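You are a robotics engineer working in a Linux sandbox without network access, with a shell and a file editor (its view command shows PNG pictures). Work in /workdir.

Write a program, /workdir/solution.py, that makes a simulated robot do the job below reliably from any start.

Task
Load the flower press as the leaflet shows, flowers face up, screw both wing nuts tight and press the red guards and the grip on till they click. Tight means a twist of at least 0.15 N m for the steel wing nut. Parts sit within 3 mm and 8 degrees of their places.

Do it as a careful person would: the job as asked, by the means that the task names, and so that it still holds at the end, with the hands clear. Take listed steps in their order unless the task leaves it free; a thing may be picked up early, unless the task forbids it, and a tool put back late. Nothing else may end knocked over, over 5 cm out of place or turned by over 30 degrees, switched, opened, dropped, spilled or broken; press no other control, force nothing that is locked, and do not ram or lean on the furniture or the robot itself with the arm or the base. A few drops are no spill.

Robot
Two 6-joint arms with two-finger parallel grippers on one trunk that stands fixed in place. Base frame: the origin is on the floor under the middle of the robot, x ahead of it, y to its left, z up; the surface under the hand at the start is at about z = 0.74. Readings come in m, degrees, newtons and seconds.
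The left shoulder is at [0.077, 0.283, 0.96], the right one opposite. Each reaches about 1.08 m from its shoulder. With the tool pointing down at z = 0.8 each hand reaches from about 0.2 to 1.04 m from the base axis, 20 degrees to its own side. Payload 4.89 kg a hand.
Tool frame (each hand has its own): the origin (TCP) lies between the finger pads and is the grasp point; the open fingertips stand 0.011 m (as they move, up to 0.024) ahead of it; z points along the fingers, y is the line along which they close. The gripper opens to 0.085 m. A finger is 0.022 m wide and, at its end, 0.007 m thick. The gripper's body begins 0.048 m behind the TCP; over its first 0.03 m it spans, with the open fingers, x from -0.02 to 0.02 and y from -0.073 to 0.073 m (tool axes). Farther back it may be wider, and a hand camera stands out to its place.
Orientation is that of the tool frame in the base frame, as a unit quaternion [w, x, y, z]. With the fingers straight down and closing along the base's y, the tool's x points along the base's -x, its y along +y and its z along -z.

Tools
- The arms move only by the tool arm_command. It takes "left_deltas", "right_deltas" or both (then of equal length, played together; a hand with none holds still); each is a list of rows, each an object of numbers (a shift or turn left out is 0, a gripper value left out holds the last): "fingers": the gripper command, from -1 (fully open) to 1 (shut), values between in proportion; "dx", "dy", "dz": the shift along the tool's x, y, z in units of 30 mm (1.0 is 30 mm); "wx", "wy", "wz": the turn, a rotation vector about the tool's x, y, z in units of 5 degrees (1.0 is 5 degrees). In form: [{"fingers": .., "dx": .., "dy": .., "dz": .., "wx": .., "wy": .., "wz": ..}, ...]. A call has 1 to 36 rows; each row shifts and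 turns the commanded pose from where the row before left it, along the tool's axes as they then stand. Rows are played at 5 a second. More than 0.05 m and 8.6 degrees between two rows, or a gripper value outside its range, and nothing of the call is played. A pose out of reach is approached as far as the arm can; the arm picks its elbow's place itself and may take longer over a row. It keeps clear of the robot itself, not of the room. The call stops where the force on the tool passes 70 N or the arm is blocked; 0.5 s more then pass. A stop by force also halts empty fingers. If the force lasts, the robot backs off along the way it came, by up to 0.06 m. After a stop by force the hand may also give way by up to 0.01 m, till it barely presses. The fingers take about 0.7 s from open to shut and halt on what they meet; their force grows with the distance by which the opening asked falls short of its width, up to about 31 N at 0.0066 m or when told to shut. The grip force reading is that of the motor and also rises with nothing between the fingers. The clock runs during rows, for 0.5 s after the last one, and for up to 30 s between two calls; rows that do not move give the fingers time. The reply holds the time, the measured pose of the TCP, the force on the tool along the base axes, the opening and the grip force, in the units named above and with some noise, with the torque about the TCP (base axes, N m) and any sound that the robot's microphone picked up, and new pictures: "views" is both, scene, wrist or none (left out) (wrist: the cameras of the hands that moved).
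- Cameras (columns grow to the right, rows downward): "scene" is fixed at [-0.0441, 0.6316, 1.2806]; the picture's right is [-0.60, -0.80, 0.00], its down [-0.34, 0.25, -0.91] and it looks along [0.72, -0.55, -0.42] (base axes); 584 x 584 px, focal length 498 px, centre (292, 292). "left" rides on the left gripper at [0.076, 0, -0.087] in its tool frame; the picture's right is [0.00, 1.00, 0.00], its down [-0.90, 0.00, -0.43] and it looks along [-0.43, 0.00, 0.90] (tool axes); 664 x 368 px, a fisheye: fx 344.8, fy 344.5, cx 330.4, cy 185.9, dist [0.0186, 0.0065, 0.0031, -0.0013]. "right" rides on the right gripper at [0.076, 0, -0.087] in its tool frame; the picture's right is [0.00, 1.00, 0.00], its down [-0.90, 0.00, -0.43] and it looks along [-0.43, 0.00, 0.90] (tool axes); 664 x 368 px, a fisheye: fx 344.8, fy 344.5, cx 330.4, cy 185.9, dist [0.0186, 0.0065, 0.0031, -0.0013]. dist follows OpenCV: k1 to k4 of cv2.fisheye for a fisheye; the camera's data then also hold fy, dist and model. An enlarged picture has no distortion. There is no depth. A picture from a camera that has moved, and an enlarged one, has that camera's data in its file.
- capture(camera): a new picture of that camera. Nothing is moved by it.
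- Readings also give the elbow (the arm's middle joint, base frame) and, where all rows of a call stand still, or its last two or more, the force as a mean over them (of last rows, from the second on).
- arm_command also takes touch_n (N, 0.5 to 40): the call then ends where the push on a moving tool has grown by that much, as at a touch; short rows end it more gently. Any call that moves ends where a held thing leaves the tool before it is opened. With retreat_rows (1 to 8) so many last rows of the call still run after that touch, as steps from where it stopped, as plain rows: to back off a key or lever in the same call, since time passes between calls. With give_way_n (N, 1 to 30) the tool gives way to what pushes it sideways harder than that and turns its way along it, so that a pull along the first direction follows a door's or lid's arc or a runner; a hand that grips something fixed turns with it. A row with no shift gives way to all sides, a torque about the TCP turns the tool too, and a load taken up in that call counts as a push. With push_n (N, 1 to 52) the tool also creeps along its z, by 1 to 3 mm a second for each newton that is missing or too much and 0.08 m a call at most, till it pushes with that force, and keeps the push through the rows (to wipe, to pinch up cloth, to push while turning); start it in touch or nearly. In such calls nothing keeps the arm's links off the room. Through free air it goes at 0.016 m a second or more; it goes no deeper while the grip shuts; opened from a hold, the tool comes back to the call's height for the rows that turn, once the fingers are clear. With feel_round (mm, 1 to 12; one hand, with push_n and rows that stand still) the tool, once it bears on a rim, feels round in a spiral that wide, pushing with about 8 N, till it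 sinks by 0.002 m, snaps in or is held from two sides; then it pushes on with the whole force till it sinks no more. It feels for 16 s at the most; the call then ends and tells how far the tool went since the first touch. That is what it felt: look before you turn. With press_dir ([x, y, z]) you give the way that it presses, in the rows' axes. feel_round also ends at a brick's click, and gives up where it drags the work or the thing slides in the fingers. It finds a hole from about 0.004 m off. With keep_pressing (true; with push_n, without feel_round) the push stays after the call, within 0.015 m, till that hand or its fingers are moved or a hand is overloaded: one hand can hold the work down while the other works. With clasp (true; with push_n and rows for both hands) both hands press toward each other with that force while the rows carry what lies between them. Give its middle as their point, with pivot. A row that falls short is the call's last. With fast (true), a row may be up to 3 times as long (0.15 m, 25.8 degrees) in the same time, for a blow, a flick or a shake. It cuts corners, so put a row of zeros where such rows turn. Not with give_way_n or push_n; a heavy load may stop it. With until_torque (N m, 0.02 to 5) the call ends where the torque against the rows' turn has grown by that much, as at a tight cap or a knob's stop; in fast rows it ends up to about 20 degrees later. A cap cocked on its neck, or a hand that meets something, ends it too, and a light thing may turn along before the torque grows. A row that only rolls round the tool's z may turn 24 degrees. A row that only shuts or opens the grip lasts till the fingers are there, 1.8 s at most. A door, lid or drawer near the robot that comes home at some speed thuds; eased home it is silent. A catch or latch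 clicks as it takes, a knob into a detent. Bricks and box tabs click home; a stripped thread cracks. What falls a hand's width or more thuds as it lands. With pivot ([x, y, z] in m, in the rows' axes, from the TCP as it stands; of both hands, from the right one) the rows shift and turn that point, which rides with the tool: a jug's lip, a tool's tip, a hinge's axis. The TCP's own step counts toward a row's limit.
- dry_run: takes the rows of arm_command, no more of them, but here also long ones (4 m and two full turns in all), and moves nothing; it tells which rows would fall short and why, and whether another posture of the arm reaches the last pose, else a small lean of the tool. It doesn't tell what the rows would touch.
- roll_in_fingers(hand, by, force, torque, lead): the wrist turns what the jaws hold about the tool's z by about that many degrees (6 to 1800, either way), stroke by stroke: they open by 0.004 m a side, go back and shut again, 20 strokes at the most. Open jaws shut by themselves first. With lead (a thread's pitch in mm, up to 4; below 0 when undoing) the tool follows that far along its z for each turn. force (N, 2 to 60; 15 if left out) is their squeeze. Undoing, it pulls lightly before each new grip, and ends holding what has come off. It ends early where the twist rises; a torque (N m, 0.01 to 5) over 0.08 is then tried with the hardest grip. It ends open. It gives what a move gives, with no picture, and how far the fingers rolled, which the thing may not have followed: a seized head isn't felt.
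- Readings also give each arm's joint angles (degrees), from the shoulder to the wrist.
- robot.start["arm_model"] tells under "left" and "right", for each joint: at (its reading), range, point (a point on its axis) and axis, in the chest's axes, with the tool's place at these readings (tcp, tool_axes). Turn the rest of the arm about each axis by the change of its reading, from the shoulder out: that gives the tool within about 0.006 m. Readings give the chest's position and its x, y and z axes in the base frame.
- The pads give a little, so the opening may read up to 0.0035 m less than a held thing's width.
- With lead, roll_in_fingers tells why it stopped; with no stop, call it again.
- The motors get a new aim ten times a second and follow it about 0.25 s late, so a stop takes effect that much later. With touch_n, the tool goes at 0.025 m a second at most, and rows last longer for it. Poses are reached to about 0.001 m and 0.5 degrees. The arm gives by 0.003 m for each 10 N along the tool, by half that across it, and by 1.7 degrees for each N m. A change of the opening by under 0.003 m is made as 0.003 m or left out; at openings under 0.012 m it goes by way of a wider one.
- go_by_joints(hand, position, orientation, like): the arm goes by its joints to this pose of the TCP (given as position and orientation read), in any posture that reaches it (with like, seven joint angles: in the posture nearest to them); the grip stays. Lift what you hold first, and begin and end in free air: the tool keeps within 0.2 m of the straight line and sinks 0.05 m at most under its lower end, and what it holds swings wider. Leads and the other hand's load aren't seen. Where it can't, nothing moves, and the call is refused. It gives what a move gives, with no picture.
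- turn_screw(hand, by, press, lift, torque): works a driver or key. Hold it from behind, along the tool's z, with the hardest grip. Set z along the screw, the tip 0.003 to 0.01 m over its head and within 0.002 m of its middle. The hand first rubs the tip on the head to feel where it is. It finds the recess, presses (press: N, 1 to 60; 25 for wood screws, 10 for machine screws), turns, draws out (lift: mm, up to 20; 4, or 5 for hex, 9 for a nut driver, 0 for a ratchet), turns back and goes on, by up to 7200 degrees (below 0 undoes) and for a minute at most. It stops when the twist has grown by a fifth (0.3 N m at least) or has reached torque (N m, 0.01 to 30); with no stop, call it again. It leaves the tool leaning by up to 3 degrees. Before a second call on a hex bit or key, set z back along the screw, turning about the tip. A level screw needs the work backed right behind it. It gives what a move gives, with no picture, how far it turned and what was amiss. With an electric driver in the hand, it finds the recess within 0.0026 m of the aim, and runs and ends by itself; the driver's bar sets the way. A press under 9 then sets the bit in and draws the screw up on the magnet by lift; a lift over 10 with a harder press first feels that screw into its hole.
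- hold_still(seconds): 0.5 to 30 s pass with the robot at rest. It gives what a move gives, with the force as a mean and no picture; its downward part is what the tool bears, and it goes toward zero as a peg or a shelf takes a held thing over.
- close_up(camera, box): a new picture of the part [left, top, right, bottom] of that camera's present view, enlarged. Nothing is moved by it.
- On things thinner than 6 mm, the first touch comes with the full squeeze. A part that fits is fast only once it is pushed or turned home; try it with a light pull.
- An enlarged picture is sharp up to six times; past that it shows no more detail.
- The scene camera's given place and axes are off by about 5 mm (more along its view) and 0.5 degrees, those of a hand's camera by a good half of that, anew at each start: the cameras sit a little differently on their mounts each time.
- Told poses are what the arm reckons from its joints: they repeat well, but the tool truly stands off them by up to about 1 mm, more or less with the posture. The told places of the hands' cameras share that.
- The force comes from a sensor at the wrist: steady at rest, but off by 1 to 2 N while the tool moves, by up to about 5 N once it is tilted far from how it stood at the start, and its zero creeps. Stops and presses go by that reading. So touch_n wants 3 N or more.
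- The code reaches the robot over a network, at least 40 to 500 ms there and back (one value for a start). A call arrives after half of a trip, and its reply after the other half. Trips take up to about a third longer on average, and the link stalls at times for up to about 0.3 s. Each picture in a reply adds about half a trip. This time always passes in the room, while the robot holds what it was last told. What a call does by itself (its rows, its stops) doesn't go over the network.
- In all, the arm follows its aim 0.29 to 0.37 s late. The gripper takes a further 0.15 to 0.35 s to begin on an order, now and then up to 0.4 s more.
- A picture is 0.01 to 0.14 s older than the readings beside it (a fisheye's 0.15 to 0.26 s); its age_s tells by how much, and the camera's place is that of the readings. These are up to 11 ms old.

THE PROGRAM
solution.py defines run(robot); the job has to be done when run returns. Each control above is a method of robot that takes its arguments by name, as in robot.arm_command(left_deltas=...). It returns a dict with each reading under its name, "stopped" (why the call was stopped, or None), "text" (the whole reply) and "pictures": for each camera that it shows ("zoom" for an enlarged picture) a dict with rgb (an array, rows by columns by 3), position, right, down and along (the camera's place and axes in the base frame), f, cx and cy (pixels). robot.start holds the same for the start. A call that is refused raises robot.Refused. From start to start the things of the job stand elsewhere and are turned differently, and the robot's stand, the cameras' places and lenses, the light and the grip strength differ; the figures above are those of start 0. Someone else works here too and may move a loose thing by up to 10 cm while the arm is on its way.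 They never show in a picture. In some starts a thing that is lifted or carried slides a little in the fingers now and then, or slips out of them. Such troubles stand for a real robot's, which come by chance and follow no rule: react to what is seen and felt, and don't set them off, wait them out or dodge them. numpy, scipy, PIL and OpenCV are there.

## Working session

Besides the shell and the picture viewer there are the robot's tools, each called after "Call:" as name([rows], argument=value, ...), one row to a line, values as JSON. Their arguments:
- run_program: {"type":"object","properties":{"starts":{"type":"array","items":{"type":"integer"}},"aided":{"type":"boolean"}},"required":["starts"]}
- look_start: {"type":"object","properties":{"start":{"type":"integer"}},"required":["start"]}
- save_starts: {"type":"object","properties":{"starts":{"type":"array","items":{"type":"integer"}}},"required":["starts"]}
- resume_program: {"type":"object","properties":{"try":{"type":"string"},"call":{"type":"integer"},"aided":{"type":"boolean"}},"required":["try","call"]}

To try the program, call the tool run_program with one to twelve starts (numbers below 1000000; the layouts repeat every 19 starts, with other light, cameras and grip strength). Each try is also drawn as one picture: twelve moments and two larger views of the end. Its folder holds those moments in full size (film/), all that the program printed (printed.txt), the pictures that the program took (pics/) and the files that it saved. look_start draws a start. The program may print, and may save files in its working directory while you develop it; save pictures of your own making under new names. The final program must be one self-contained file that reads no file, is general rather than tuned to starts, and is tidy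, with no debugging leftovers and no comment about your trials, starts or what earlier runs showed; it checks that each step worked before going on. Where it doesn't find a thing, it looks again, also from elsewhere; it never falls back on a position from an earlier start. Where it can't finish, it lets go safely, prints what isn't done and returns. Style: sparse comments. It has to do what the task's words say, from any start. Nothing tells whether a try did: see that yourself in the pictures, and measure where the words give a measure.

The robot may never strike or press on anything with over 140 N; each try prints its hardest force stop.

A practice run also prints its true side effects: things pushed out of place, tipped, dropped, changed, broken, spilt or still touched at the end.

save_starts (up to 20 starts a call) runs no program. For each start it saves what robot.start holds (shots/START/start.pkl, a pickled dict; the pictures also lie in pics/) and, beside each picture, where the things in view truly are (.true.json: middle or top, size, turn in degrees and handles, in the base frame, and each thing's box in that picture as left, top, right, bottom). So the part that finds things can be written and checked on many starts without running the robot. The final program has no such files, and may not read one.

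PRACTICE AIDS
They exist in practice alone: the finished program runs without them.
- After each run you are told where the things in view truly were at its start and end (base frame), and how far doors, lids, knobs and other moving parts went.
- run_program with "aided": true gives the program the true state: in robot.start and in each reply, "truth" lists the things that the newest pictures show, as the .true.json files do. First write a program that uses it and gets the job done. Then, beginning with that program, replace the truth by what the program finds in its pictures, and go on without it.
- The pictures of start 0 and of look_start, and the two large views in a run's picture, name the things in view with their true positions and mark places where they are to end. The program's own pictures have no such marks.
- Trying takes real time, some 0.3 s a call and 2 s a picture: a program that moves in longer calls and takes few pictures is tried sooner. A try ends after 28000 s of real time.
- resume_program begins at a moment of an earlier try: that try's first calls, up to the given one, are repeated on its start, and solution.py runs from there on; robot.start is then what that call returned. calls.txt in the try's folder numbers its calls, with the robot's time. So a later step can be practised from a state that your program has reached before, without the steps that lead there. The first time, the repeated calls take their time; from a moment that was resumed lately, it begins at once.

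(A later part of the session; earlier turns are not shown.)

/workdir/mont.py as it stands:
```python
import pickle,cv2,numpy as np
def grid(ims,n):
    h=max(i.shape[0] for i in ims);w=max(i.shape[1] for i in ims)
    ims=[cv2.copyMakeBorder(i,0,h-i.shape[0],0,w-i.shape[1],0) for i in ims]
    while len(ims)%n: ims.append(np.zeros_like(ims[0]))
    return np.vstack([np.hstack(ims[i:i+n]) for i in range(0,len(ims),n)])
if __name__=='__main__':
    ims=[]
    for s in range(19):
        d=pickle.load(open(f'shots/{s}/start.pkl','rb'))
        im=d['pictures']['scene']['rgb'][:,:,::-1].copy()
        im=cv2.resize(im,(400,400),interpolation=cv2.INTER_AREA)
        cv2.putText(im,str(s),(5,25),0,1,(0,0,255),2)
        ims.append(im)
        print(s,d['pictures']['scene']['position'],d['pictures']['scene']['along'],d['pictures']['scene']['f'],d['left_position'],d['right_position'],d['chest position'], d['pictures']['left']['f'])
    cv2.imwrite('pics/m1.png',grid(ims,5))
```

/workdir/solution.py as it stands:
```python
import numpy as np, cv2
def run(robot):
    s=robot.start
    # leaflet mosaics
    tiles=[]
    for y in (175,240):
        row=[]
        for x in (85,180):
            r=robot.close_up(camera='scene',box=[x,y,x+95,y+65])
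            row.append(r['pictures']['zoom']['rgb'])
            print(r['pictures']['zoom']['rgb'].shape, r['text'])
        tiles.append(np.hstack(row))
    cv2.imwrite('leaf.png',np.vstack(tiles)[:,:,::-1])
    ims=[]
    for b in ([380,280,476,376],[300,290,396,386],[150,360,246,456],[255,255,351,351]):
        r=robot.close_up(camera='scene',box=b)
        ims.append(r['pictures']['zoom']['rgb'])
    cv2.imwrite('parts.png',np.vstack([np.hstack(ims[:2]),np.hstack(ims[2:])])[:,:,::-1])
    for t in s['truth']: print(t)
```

View /workdir/pics/m1.png

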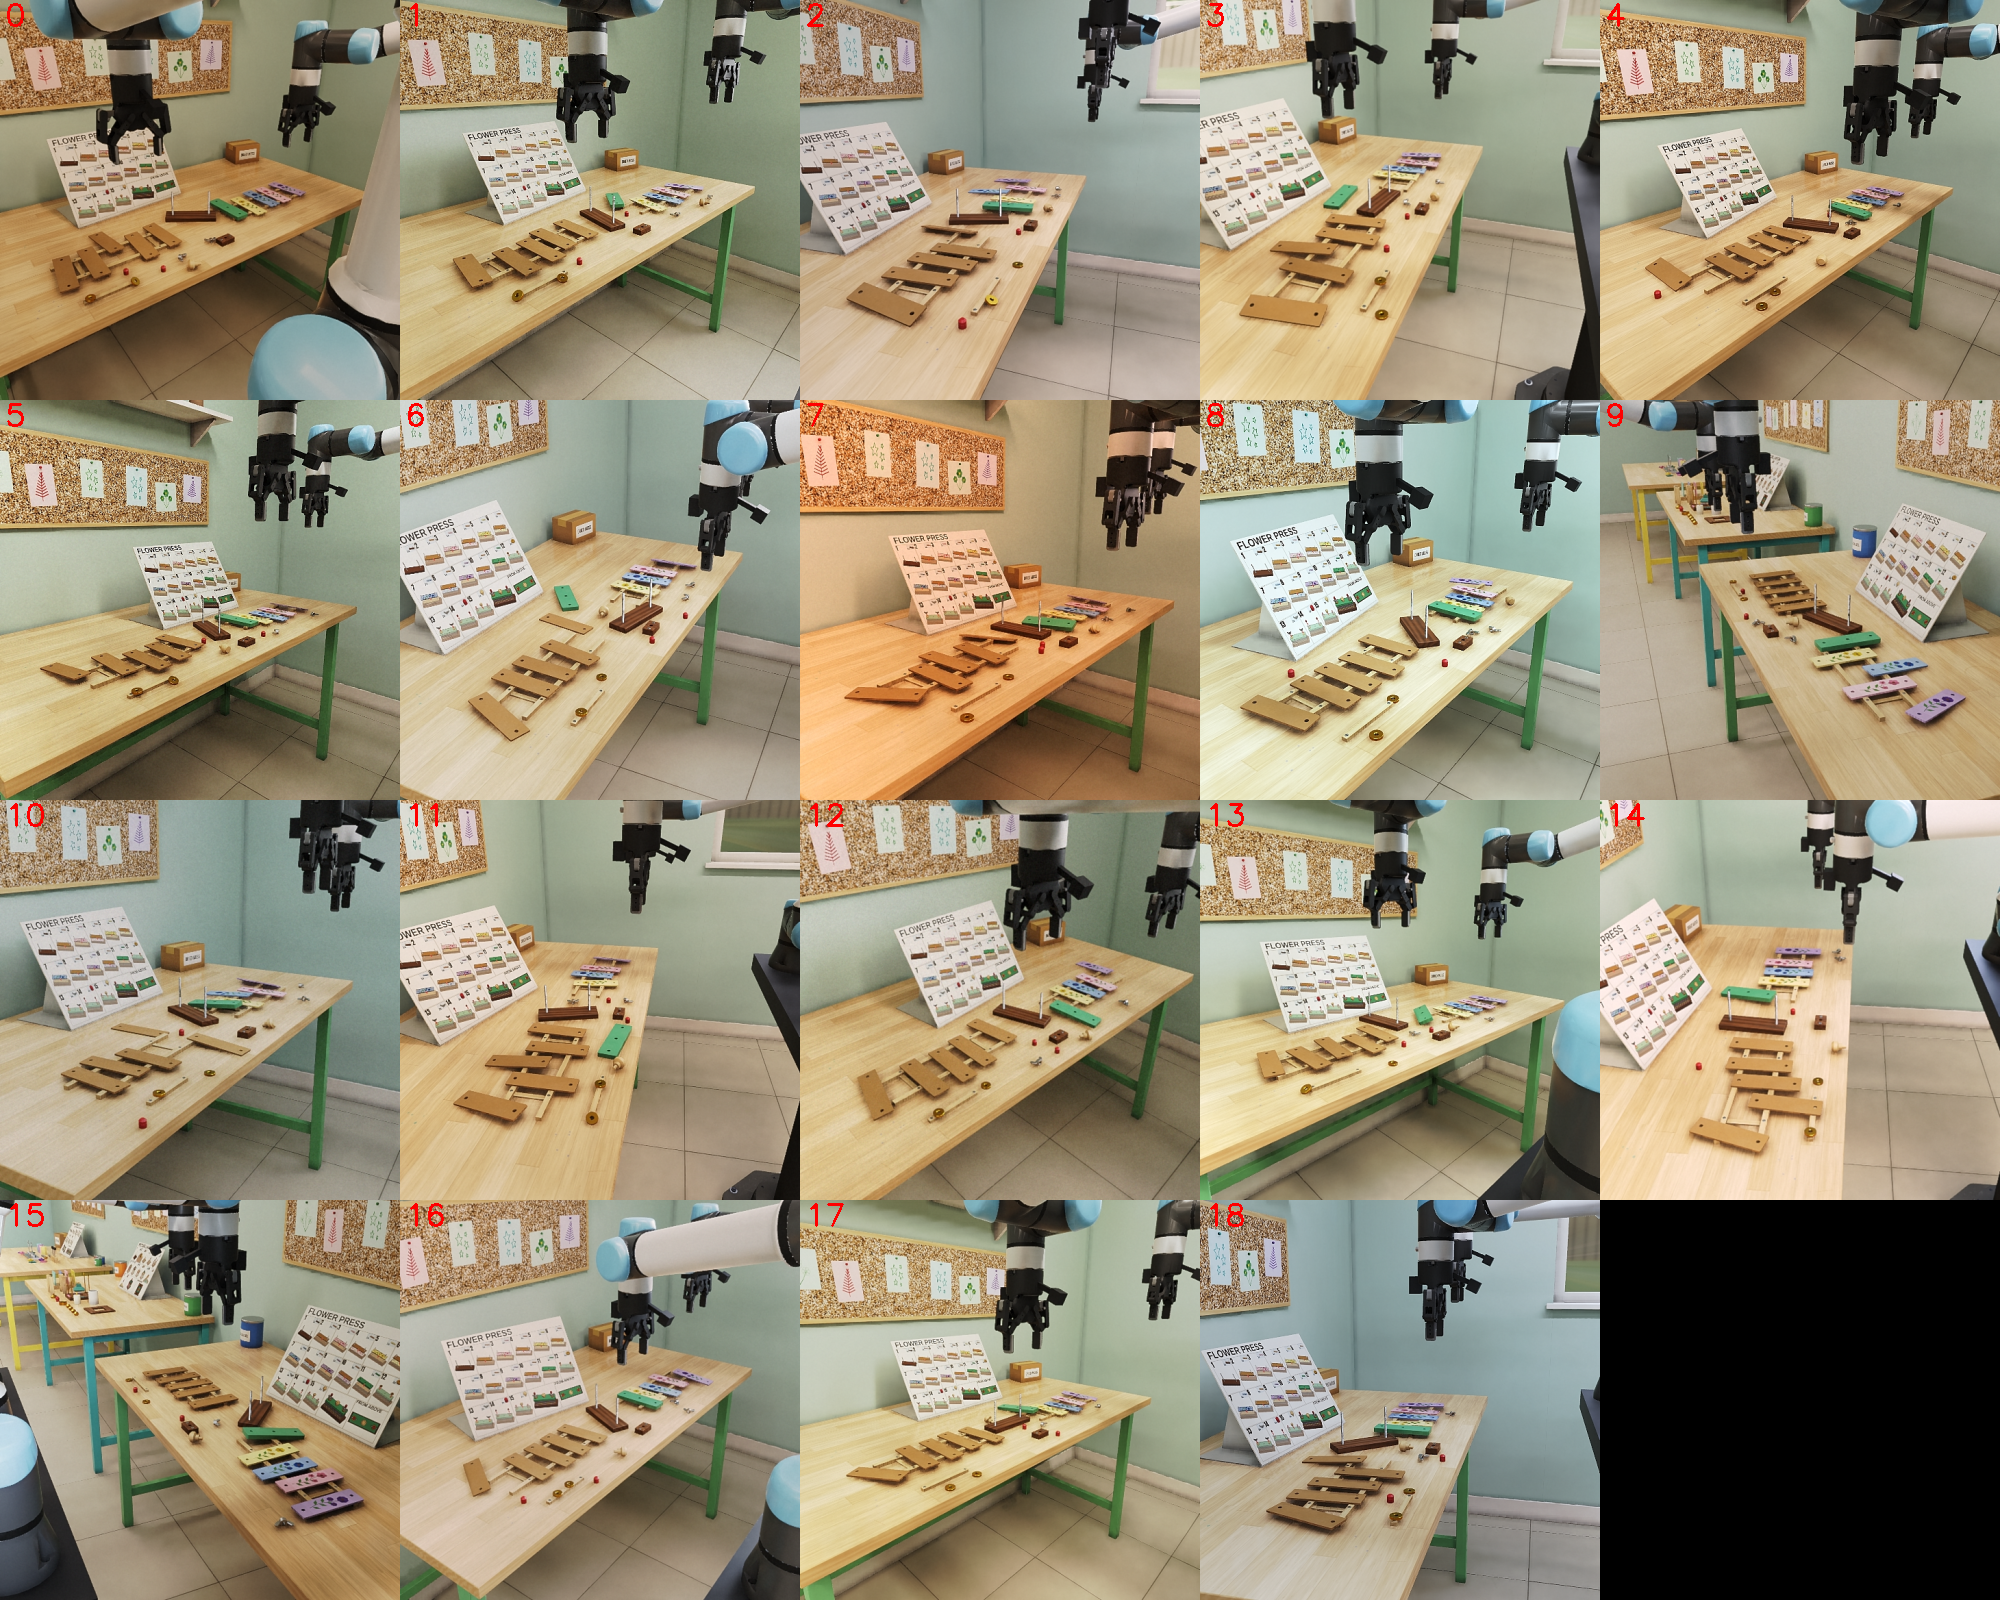

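```bash
mkdir -p /workdir/dev; cd /workdir; cat > dev/lib0.py <<'E'
import time, pickle
import numpy as np, cv2
from scipy.spatial.transform import Rotation as Rot
def quatR(q): return Rot.from_quat([q[1],q[2],q[3],q[0]]).as_matrix()
def rv(v): return Rot.from_rotvec(v).as_matrix()
def down(yaw=0.,tilt=0.):
    return rv([0,0,np.radians(yaw)])@np.diag([-1.,1,-1])@rv([0,np.radians(tilt),0])
def fing(w): return float(np.clip(1-2*w/0.085,-1,1))
class B:
    def __init__(s,robot):
        s.r=robot; s.s=dict(robot.start); s.n=0; s.log=[]
    def up(s,r):
        s.s.update({k:v for k,v in r.items() if k!='pictures'}); return r
    def pose(s,h): return np.array(s.s[h+'_position']),quatR(s.s[h+'_orientation'])
    def rows(s,h,p,R,step=0.04,turn=8,start=None):
        p0,R0=start or s.pose(h)
        w=Rot.from_matrix(R0.T@R).as_rotvec()
        n=max(1,int(np.ceil(max(np.linalg.norm(p-p0)/step,np.degrees(np.linalg.norm(w))/turn))))
        out=[]
        for i in range(n):
            d=(R0@rv(w*i/n)).T@(p-p0)/n/0.03; t=np.degrees(w)/n/5
            out.append(dict(dx=float(d[0]),dy=float(d[1]),dz=float(d[2]),wx=float(t[0]),wy=float(t[1]),wz=float(t[2])))
        return out
    def play(s,h,rows,**k):
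        for i in range(0,len(rows),36):
            r=s.up(s.r.arm_command(**{h+'_deltas':rows[i:i+36]},**k))
            if r['stopped']: print('STOP',r['stopped']); break
        return r
    def go(s,h,p,R=None,w=None,step=0.04,turn=8,still=1,**k):
        if R is None: R=s.pose(h)[1]
        rows=s.rows(h,np.array(p,float),R,step,turn)+[{'dx':0.} for _ in range(still)]
        if w is not None: rows[0]['fingers']=fing(w)
        return s.play(h,rows,**k)
    def grip(s,h,w,n=3):
        return s.play(h,[{'fingers':fing(w)}]+[{'dx':0.}]*n)
    def shot(s,h,name,box=None):
        if box is None: p=s.r.capture(camera=h)['pictures'][h]
        else: p=s.r.close_up(camera=h,box=[int(b) for b in box])['pictures']['zoom']
        p=dict(p); p['name']=name; p['cam']=h
        if h!='scene': p['tool']=s.pose(h); p['w']=s.s[h+'_grip_width']
        s.log.append(p); cv2.imwrite(name+'.png',p['rgb'][:,:,::-1])
        return p
    def save(s): pickle.dump(s.log,open('log.pkl','wb'))
    def st(s,h,tag=''):
        print(tag,round(s.s['time'],1),s.s[h+'_position'],s.s[h+'_orientation'],'F',s.s[h+'_contact_force'],'M',s.s[h+'_moment'],'w',s.s[h+'_grip_width'],s.s[h+'_grip_force'])
def proj(c,P):
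    d=np.atleast_2d(P)-c['position']; x=d@c['right']; y=d@c['down']; z=d@c['along']
    if 'dist' in c:
        r=np.hypot(x,y)+1e-12; t=np.arctan2(r,z); k=c['dist']; td=t*(1+k[0]*t**2+k[1]*t**4+k[2]*t**6+k[3]*t**8)
        return np.stack([c['cx']+c['f']*x/r*td,c['cy']+c['fy']*y/r*td],-1)
    return np.stack([c['cx']+c['f']*x/z,c['cy']+c['f']*y/z],-1)
def toolcam(p,R):
    return dict(position=p+R@[.076,0,-.087],right=R@[0,1,0],down=R@[-.9025,0,-.4308],along=R@[-.4308,0,.9025],f=344.8,fy=344.5,cx=330.4,cy=185.9,dist=[0.0186,0.0065,0.0031,-0.0013])
def zoomon(b,h,P,name,half=55):
    c=toolcam(*b.pose(h)) if h!='scene' else b.r.start['pictures']['scene']
    u=proj(c,P)[0]; W,H=(664,368) if h!='scene' else (584,584)
    u=np.clip(u,[half,half],[W-half,H-half])
    return b.shot(h,name,[u[0]-half,u[1]-half,u[0]+half,u[1]+half])
E
cat > dev/e1.py <<'E'
def run(robot):
    b=B(robot); t0=time.time()
    r=b.go('right',[0.62,-0.27,0.98],down()); print(r['text']); print(r.keys())
    b.shot('right','r_sur'); b.shot('right','r_sur_z',[0,0,664,368]); b.shot('right','r_sur_z2',[150,0,518,368])
    print({k:v for k,v in b.log[-2].items() if k!='rgb'},b.log[-2]['rgb'].shape)
    # top views
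    for nm,P in (('nut',[0.647,-0.176,0.747]),('grip',[0.635,-0.33,0.75]),('block',[0.66,-0.03,0.755]),('guard',[0.766,-0.07,0.748])):
        P=np.array(P)
        b.go('right',P+[0.06,0,0.11],down()); b.shot('right',nm+'_full'); zoomon(b,'right',P,nm+'_top',70)
    b.st('right'); print('real',time.time()-t0)
    b.go('right',[0.62,-0.27,0.98],down(),w=0.045); b.shot('right','w45')
    b.go('right',[0.62,-0.27,0.98],down(),w=0.0,still=5); b.shot('right','w0')
    zoomon(b,'scene',np.array([0.62,-0.27,1.03]),'hand',60)
    P=np.array([0.796,0.019,0.79])
    b.go('left',P+[0.0,0.02,0.12],down(-13)); b.shot('left','base_full'); b.shot('left','base_z',[150,0,518,368])
    zoomon(b,'scene',b.pose('left')[0]+[0,0,0.05],'hand2',70)
    b.go('left',P+[-0.05,0.1,0.12],down(-103+30,-30)); b.shot('left','base_full2'); zoomon(b,'left',P,'base_z2',160)
    b.st('left'); print('real',time.time()-t0)
    b.save()
E
cat dev/lib0.py dev/e1.py > solution.py
```

```text
(no output)
```

Call:
run_program(starts=[1])

```text
start 1: the program ran to its end; ended at 21 s after 28 calls; force stops 0; side effects: none; picture: runs/005_start1/film.png
truly, at the start (base frame, m): flower press base middle [0.796, 0.019, 0.79], turned -13.0 degrees; corrugated divider middle [0.797, 0.131, 0.752], turned -2.0 degrees; flower blotter middle [0.78, -0.36, 0.752], turned -3.0 degrees; corrugated divider middle [0.794, 0.22, 0.752], turned 0.0 degrees; flower blotter middle [0.766, -0.188, 0.752], turned -13.0 degrees; corrugated divider middle [0.766, 0.283, 0.752], turned 0.0 degrees; flower blotter middle [0.762, -0.279, 0.752], turned 2.0 degrees; corrugated divider middle [0.762, 0.359, 0.752], turned -3.0 degrees; flower blotter middle [0.779, -0.46, 0.752], turned 21.0 degrees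; corrugated divider middle [0.8, 0.449, 0.752], turned -11.0 degrees; flower press top middle [0.879, -0.143, 0.752], turned -42.0 degrees; thick washer middle [0.629, 0.331, 0.747], turned -90.0 degrees; thick washer middle [0.643, 0.437, 0.749], turned -85.0 degrees; steel wing nut middle [0.647, -0.176, 0.747], turned 57.0 degrees; steel wing nut middle [0.647, -0.42, 0.747], turned -74.0 degrees; stud guard middle [0.766, -0.07, 0.748], turned -129.0 degrees
truly, at the end (base frame, m): flower press base middle [0.796, 0.019, 0.79], turned -13.0 degrees; corrugated divider middle [0.797, 0.131, 0.752], turned -2.0 degrees; flower blotter middle [0.78, -0.36, 0.752], turned -3.0 degrees; corrugated divider middle [0.794, 0.22, 0.752], turned 0.0 degrees; flower blotter middle [0.766, -0.188, 0.752], turned -13.0 degrees; corrugated divider middle [0.766, 0.283, 0.752], turned 0.0 degrees; flower blotter middle [0.762, -0.279, 0.752], turned 2.0 degrees; corrugated divider middle [0.762, 0.359, 0.752], turned -3.0 degrees; flower blotter middle [0.779, -0.46, 0.752], turned 21.0 degrees; corrugated divider middle [0.8, 0.449, 0.752], turned -11.0 degrees; flower press top middle [0.879, -0.143, 0.752], turned -42.0 degrees; thick washer middle [0.629, 0.331, 0.747], turned -90.0 degrees; thick washer middle [0.643, 0.437, 0.749], turned -85.0 degrees; steel wing nut middle [0.647, -0.176, 0.747], turned 57.0 degrees; steel wing nut middle [0.647, -0.42, 0.747], turned -74.0 degrees; stud guard middle [0.766, -0.07, 0.748], turned -129.0 degrees
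time: 1.9
left_position: [0.6257, 0.2494, 1.049]
left_orientation: [0.0, 0.001, 1.0, 0.0]
left_contact_force: [-0.1, 0.0, 0.0]
left_moment: [0.01, -0.02, 0.0]
left_grip_width: 0.0853
left_grip_force: 0.0
left_joint angles: [3.7, 12.6, 0.0, 89.8, 102.4, 90.0, 3.6]
left_elbow: [0.1521, 0.407, 1.3751]
right_position: [0.6207, -0.2697, 0.9796]
right_orientation: [0.001, 0.001, 1.0, 0.0]
right_contact_force: [-0.2, 0.3, 0.5]
right_moment: [-0.04, -0.04, -0.01]
right_grip_width: 0.0853
right_grip_force: 0.1
right_joint angles: [1.7, 14.0, 0.0, 98.7, 112.7, 90.0, 1.8]
right_elbow: [0.1618, -0.4099, 1.3721]
right joints allow a turn about the tool's z of: [170.0, -170.0]
chest position: [-0.0002, -0.0, 0.9601]
chest axes: [[1.0, 0.0, 0.0001], [0.0, 1.0, 0.0], [-0.0001, 0.0, 1.0]]
dict_keys(['stopped', 'text', 'time', 'left_position', 'left_orientation', 'left_contact_force', 'left_moment', 'left_grip_width', 'left_grip_force', 'left_joint angles', 'left_elbow', 'right_position', 'right_orientation', 'right_contact_force', 'right_moment', 'right_grip_width', 'right_grip_force', 'right_joint angles', 'right_elbow', "right joints allow a turn about the tool's z of", 'chest position', 'chest axes', 'pictures'])
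{'position': array([ 0.5431, -0.2695,  1.0666]), 'right': array([ 0.0019,  1.    , -0.    ]), 'down': array([ 0.9019, -0.0017,  0.4319]), 'along': array([ 4.319e-01, -8.000e-04, -9.019e-01]), 'f': 208.7, 'cx': 328.7, 'cy': 334.3, 'age_s': 0.187, 'name': 'r_sur_z', 'cam': 'right', 'tool': (array([ 0.6207, -0.2697,  0.9796]), array([[-9.999960e-01,  1.999996e-03,  1.999996e-03],
       [ 1.999996e-03,  9.999980e-01, -1.999996e-06],
       [-1.999996e-03,  1.999996e-06, -9.999980e-01]])), 'w': 0.0853} (664, 664, 3)
 10.4 [0.8261, -0.0701, 0.8574] [-0.002, 0.001, 1.0, 0.001] F [-0.4, 0.1, -0.1] M [-0.04, -0.08, 0.0] w 0.0853 0.0
real 13.945441961288452
 20.9 [0.7459, 0.1194, 0.9101] [0.212, 0.574, 0.776, -0.152] F [-0.8, -1.1, -0.6] M [0.06, -0.16, 0.07] w 0.0853 0.0
real 25.019068241119385
```

```bash
cd /workdir; cat > dev/g.py <<'E'
import sys,cv2,numpy as np
sys.path.insert(0,'/workdir')
from mont import grid
# usage: g.py out ncols maxw files...
out,n,w=sys.argv[1],int(sys.argv[2]),int(sys.argv[3])
ims=[]
for f in sys.argv[4:]:
    im=cv2.imread(f); k=w/im.shape[1]
    if k!=1: im=cv2.resize(im,None,fx=k,fy=k,interpolation=cv2.INTER_AREA)
    cv2.putText(im,f.split('/')[-1][:-4],(3,14),0,0.5,(255,0,255),1); ims.append(im)
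cv2.imwrite(out,grid(ims,n))
E
cd runs/005_start1; python3 ../../dev/g.py /workdir/pics/a.png 3 520 nut_top.png grip_top.png block_top.png guard_top.png base_z.png base_z2.png r_sur_z.png hand2.png r_sur_z2.png;  python3 ../../dev/g.py /workdir/pics/b.png 2 664 r_sur.png w45.png w0.png base_full.png
```

```text
(no output)
```

View /workdir/pics/a.png

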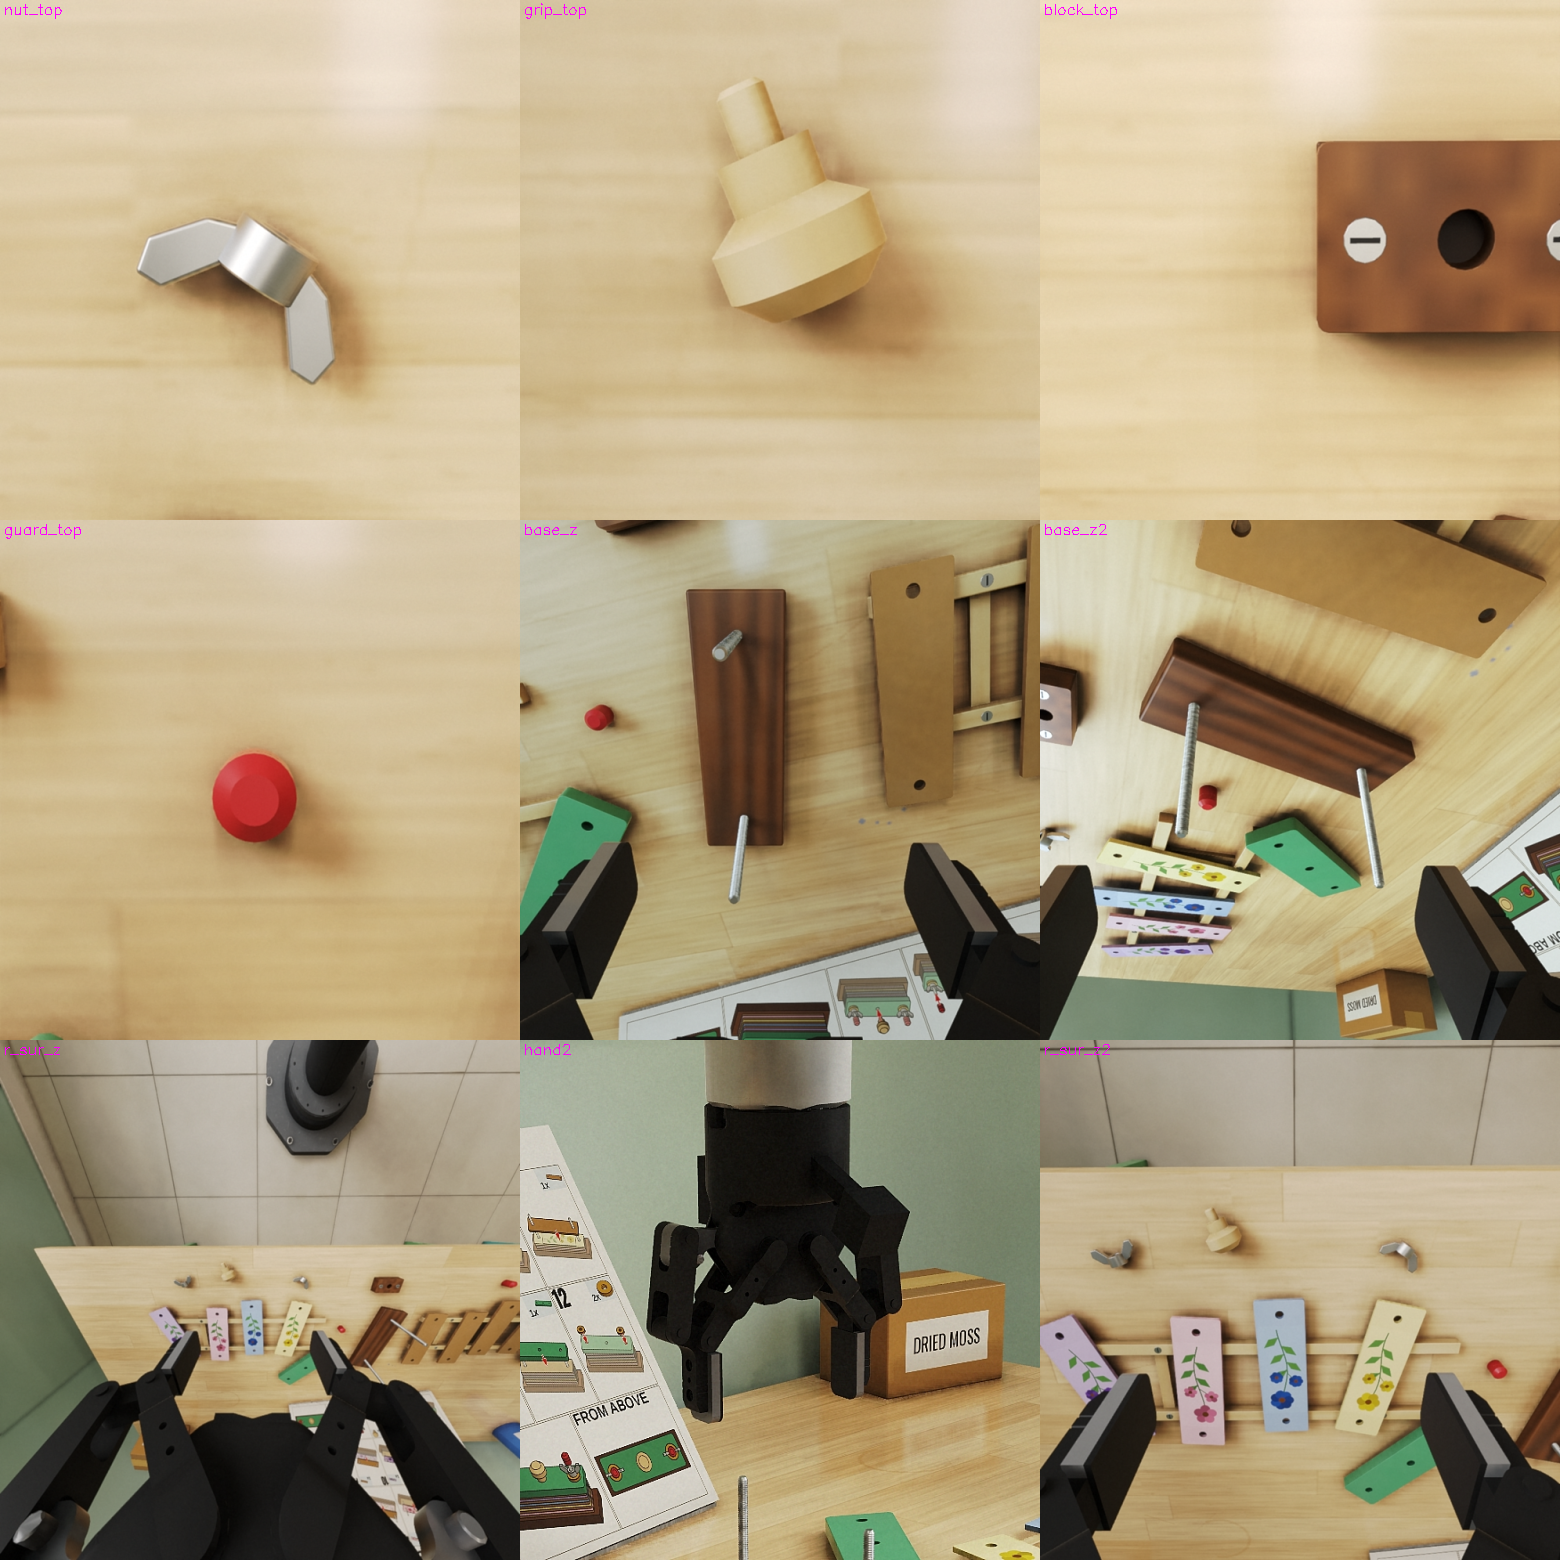

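View /workdir/pics/b.png

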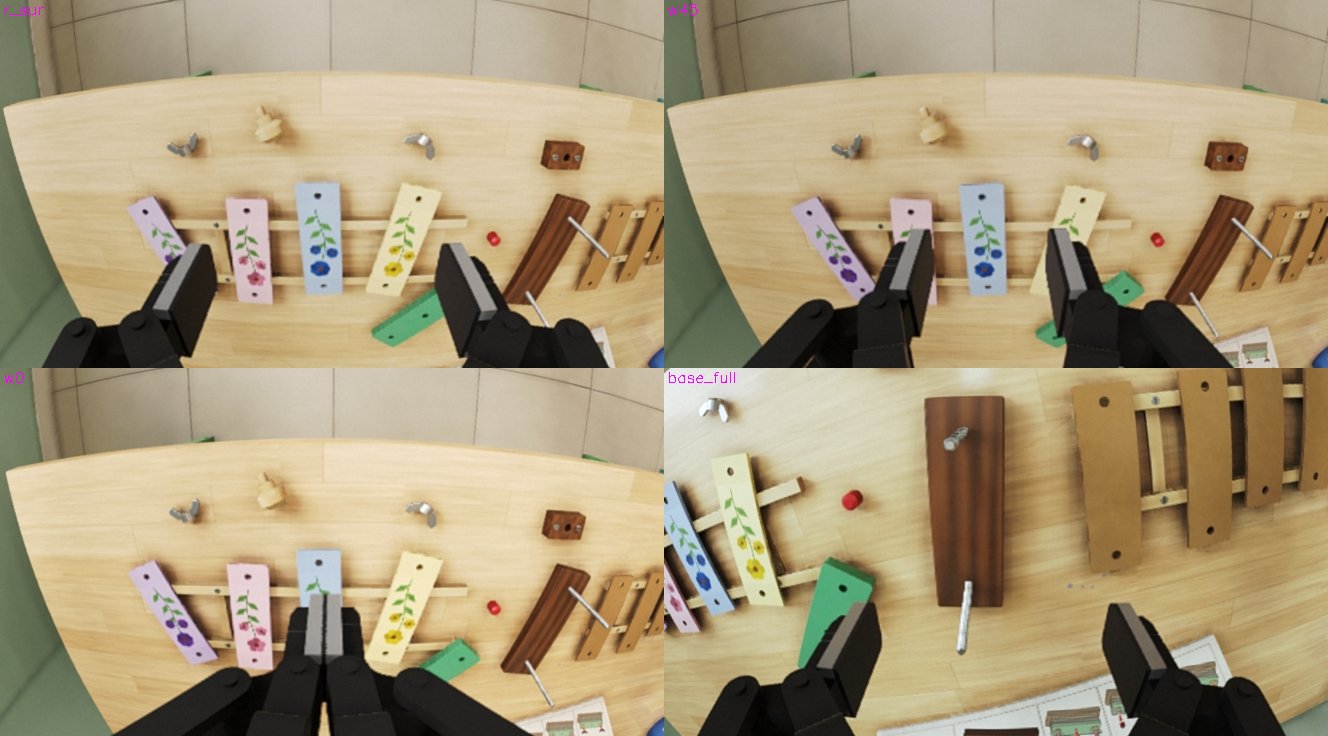

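```bash
cd /workdir; cat > dev/m1.py <<'E'
import sys; sys.path.insert(0,'/workdir/dev'); sys.path.insert(0,'/workdir')
from lib0 import *
from mont import grid
L={p['name']:p for p in pickle.load(open('runs/005_start1/log.pkl','rb'))}
def ortho(c,P,yaw,half,res,grid_mm=5):
    n=int(2*half/res); u=(np.arange(n)-n/2)*res
    U,V=np.meshgrid(u,u); a=np.radians(yaw); ex=np.array([np.cos(a),np.sin(a),0]); ey=np.array([np.sin(a),-np.cos(a),0])
    pts=np.array(P)+U[...,None]*ex+V[...,None]*ey
    uv=proj(c,pts.reshape(-1,3)).reshape(n,n,2).astype(np.float32)
    im=cv2.remap(c['rgb'][:,:,::-1].copy(),uv[...,0],uv[...,1],cv2.INTER_CUBIC)
    ov=im.copy()
    for k in range(-int(half*1000/grid_mm),int(half*1000/grid_mm)+1):
        q=int(round(n/2+k*grid_mm/1000/res)); cv2.line(ov,(q,0),(q,n),(255,0,0) if k else (0,0,255),1); cv2.line(ov,(0,q),(n,q),(255,0,0) if k else (0,0,255),1)
    return cv2.addWeighted(im,.7,ov,.3,0)
if __name__=='__main__':
    ims=[ortho(L['nut_top'],[0.647,-0.176,0.747],57,0.03,0.0001),ortho(L['grip_top'],[0.632,-0.33,0.754],110,0.03,0.0001),ortho(L['block_top'],[0.66,-0.01,0.76],90,0.03,0.0001),ortho(L['guard_top'],[0.766,-0.07,0.752],90,0.03,0.0001)]
    cv2.imwrite('pics/a.png',grid(ims,2))
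E
python3 dev/m1.py
```

```text
(no output)
```

View /workdir/pics/a.png

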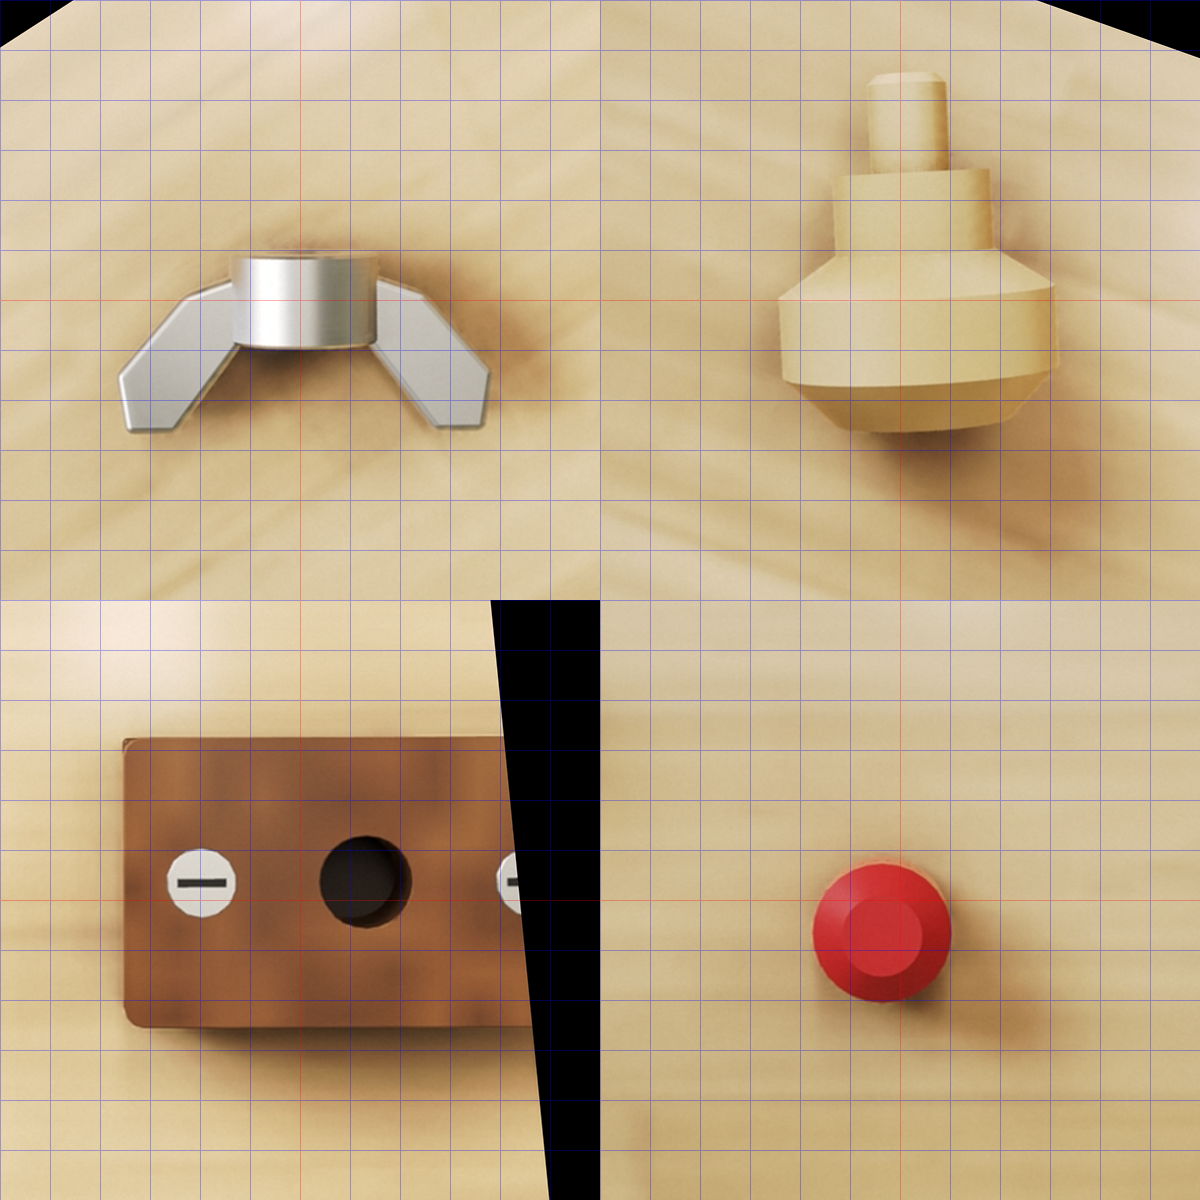

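```bash
cd /workdir; cat > dev/m2.py <<'E'
import sys; sys.path.insert(0,'/workdir/dev'); sys.path.insert(0,'/workdir')
from lib0 import *
from mont import grid
ref=cv2.imread('runs/003_start1/pics/001_zoom.png')
q=np.float32([[85,157],[442,112],[561,382],[245,512]]); T=np.float32([[0,0],[400,0],[400,280],[0,280]])
flat=cv2.warpPerspective(ref,cv2.getPerspectiveTransform(q,T),(400,280))
ims=[]
for s in range(19):
    im=pickle.load(open(f'shots/{s}/start.pkl','rb'))['pictures']['scene']['rgb'][:,:,::-1].copy()
    big=cv2.resize(im,None,fx=3,fy=3,interpolation=cv2.INTER_CUBIC)
    sift=cv2.SIFT_create(); best=None
    k2,d2=sift.detectAndCompute(big,None)
    for src in (flat,):
        k1,d1=sift.detectAndCompute(src,None)
        m=[a for a,b in cv2.BFMatcher().knnMatch(d1,d2,k=2) if a.distance<.85*b.distance]
        H,inl=cv2.findHomography(np.float32([k2[a.trainIdx].pt for a in m]),np.float32([k1[a.queryIdx].pt for a in m]),cv2.RANSAC,4,maxIters=20000)
    o=cv2.warpPerspective(big,H,(400,280))[20:200]; cv2.putText(o,str(s),(5,55),0,1,(0,0,255),2); ims.append(o)
cv2.imwrite('pics/a.png',grid(ims,4))
E
python3 dev/m2.py
```

```text
(no output)
```

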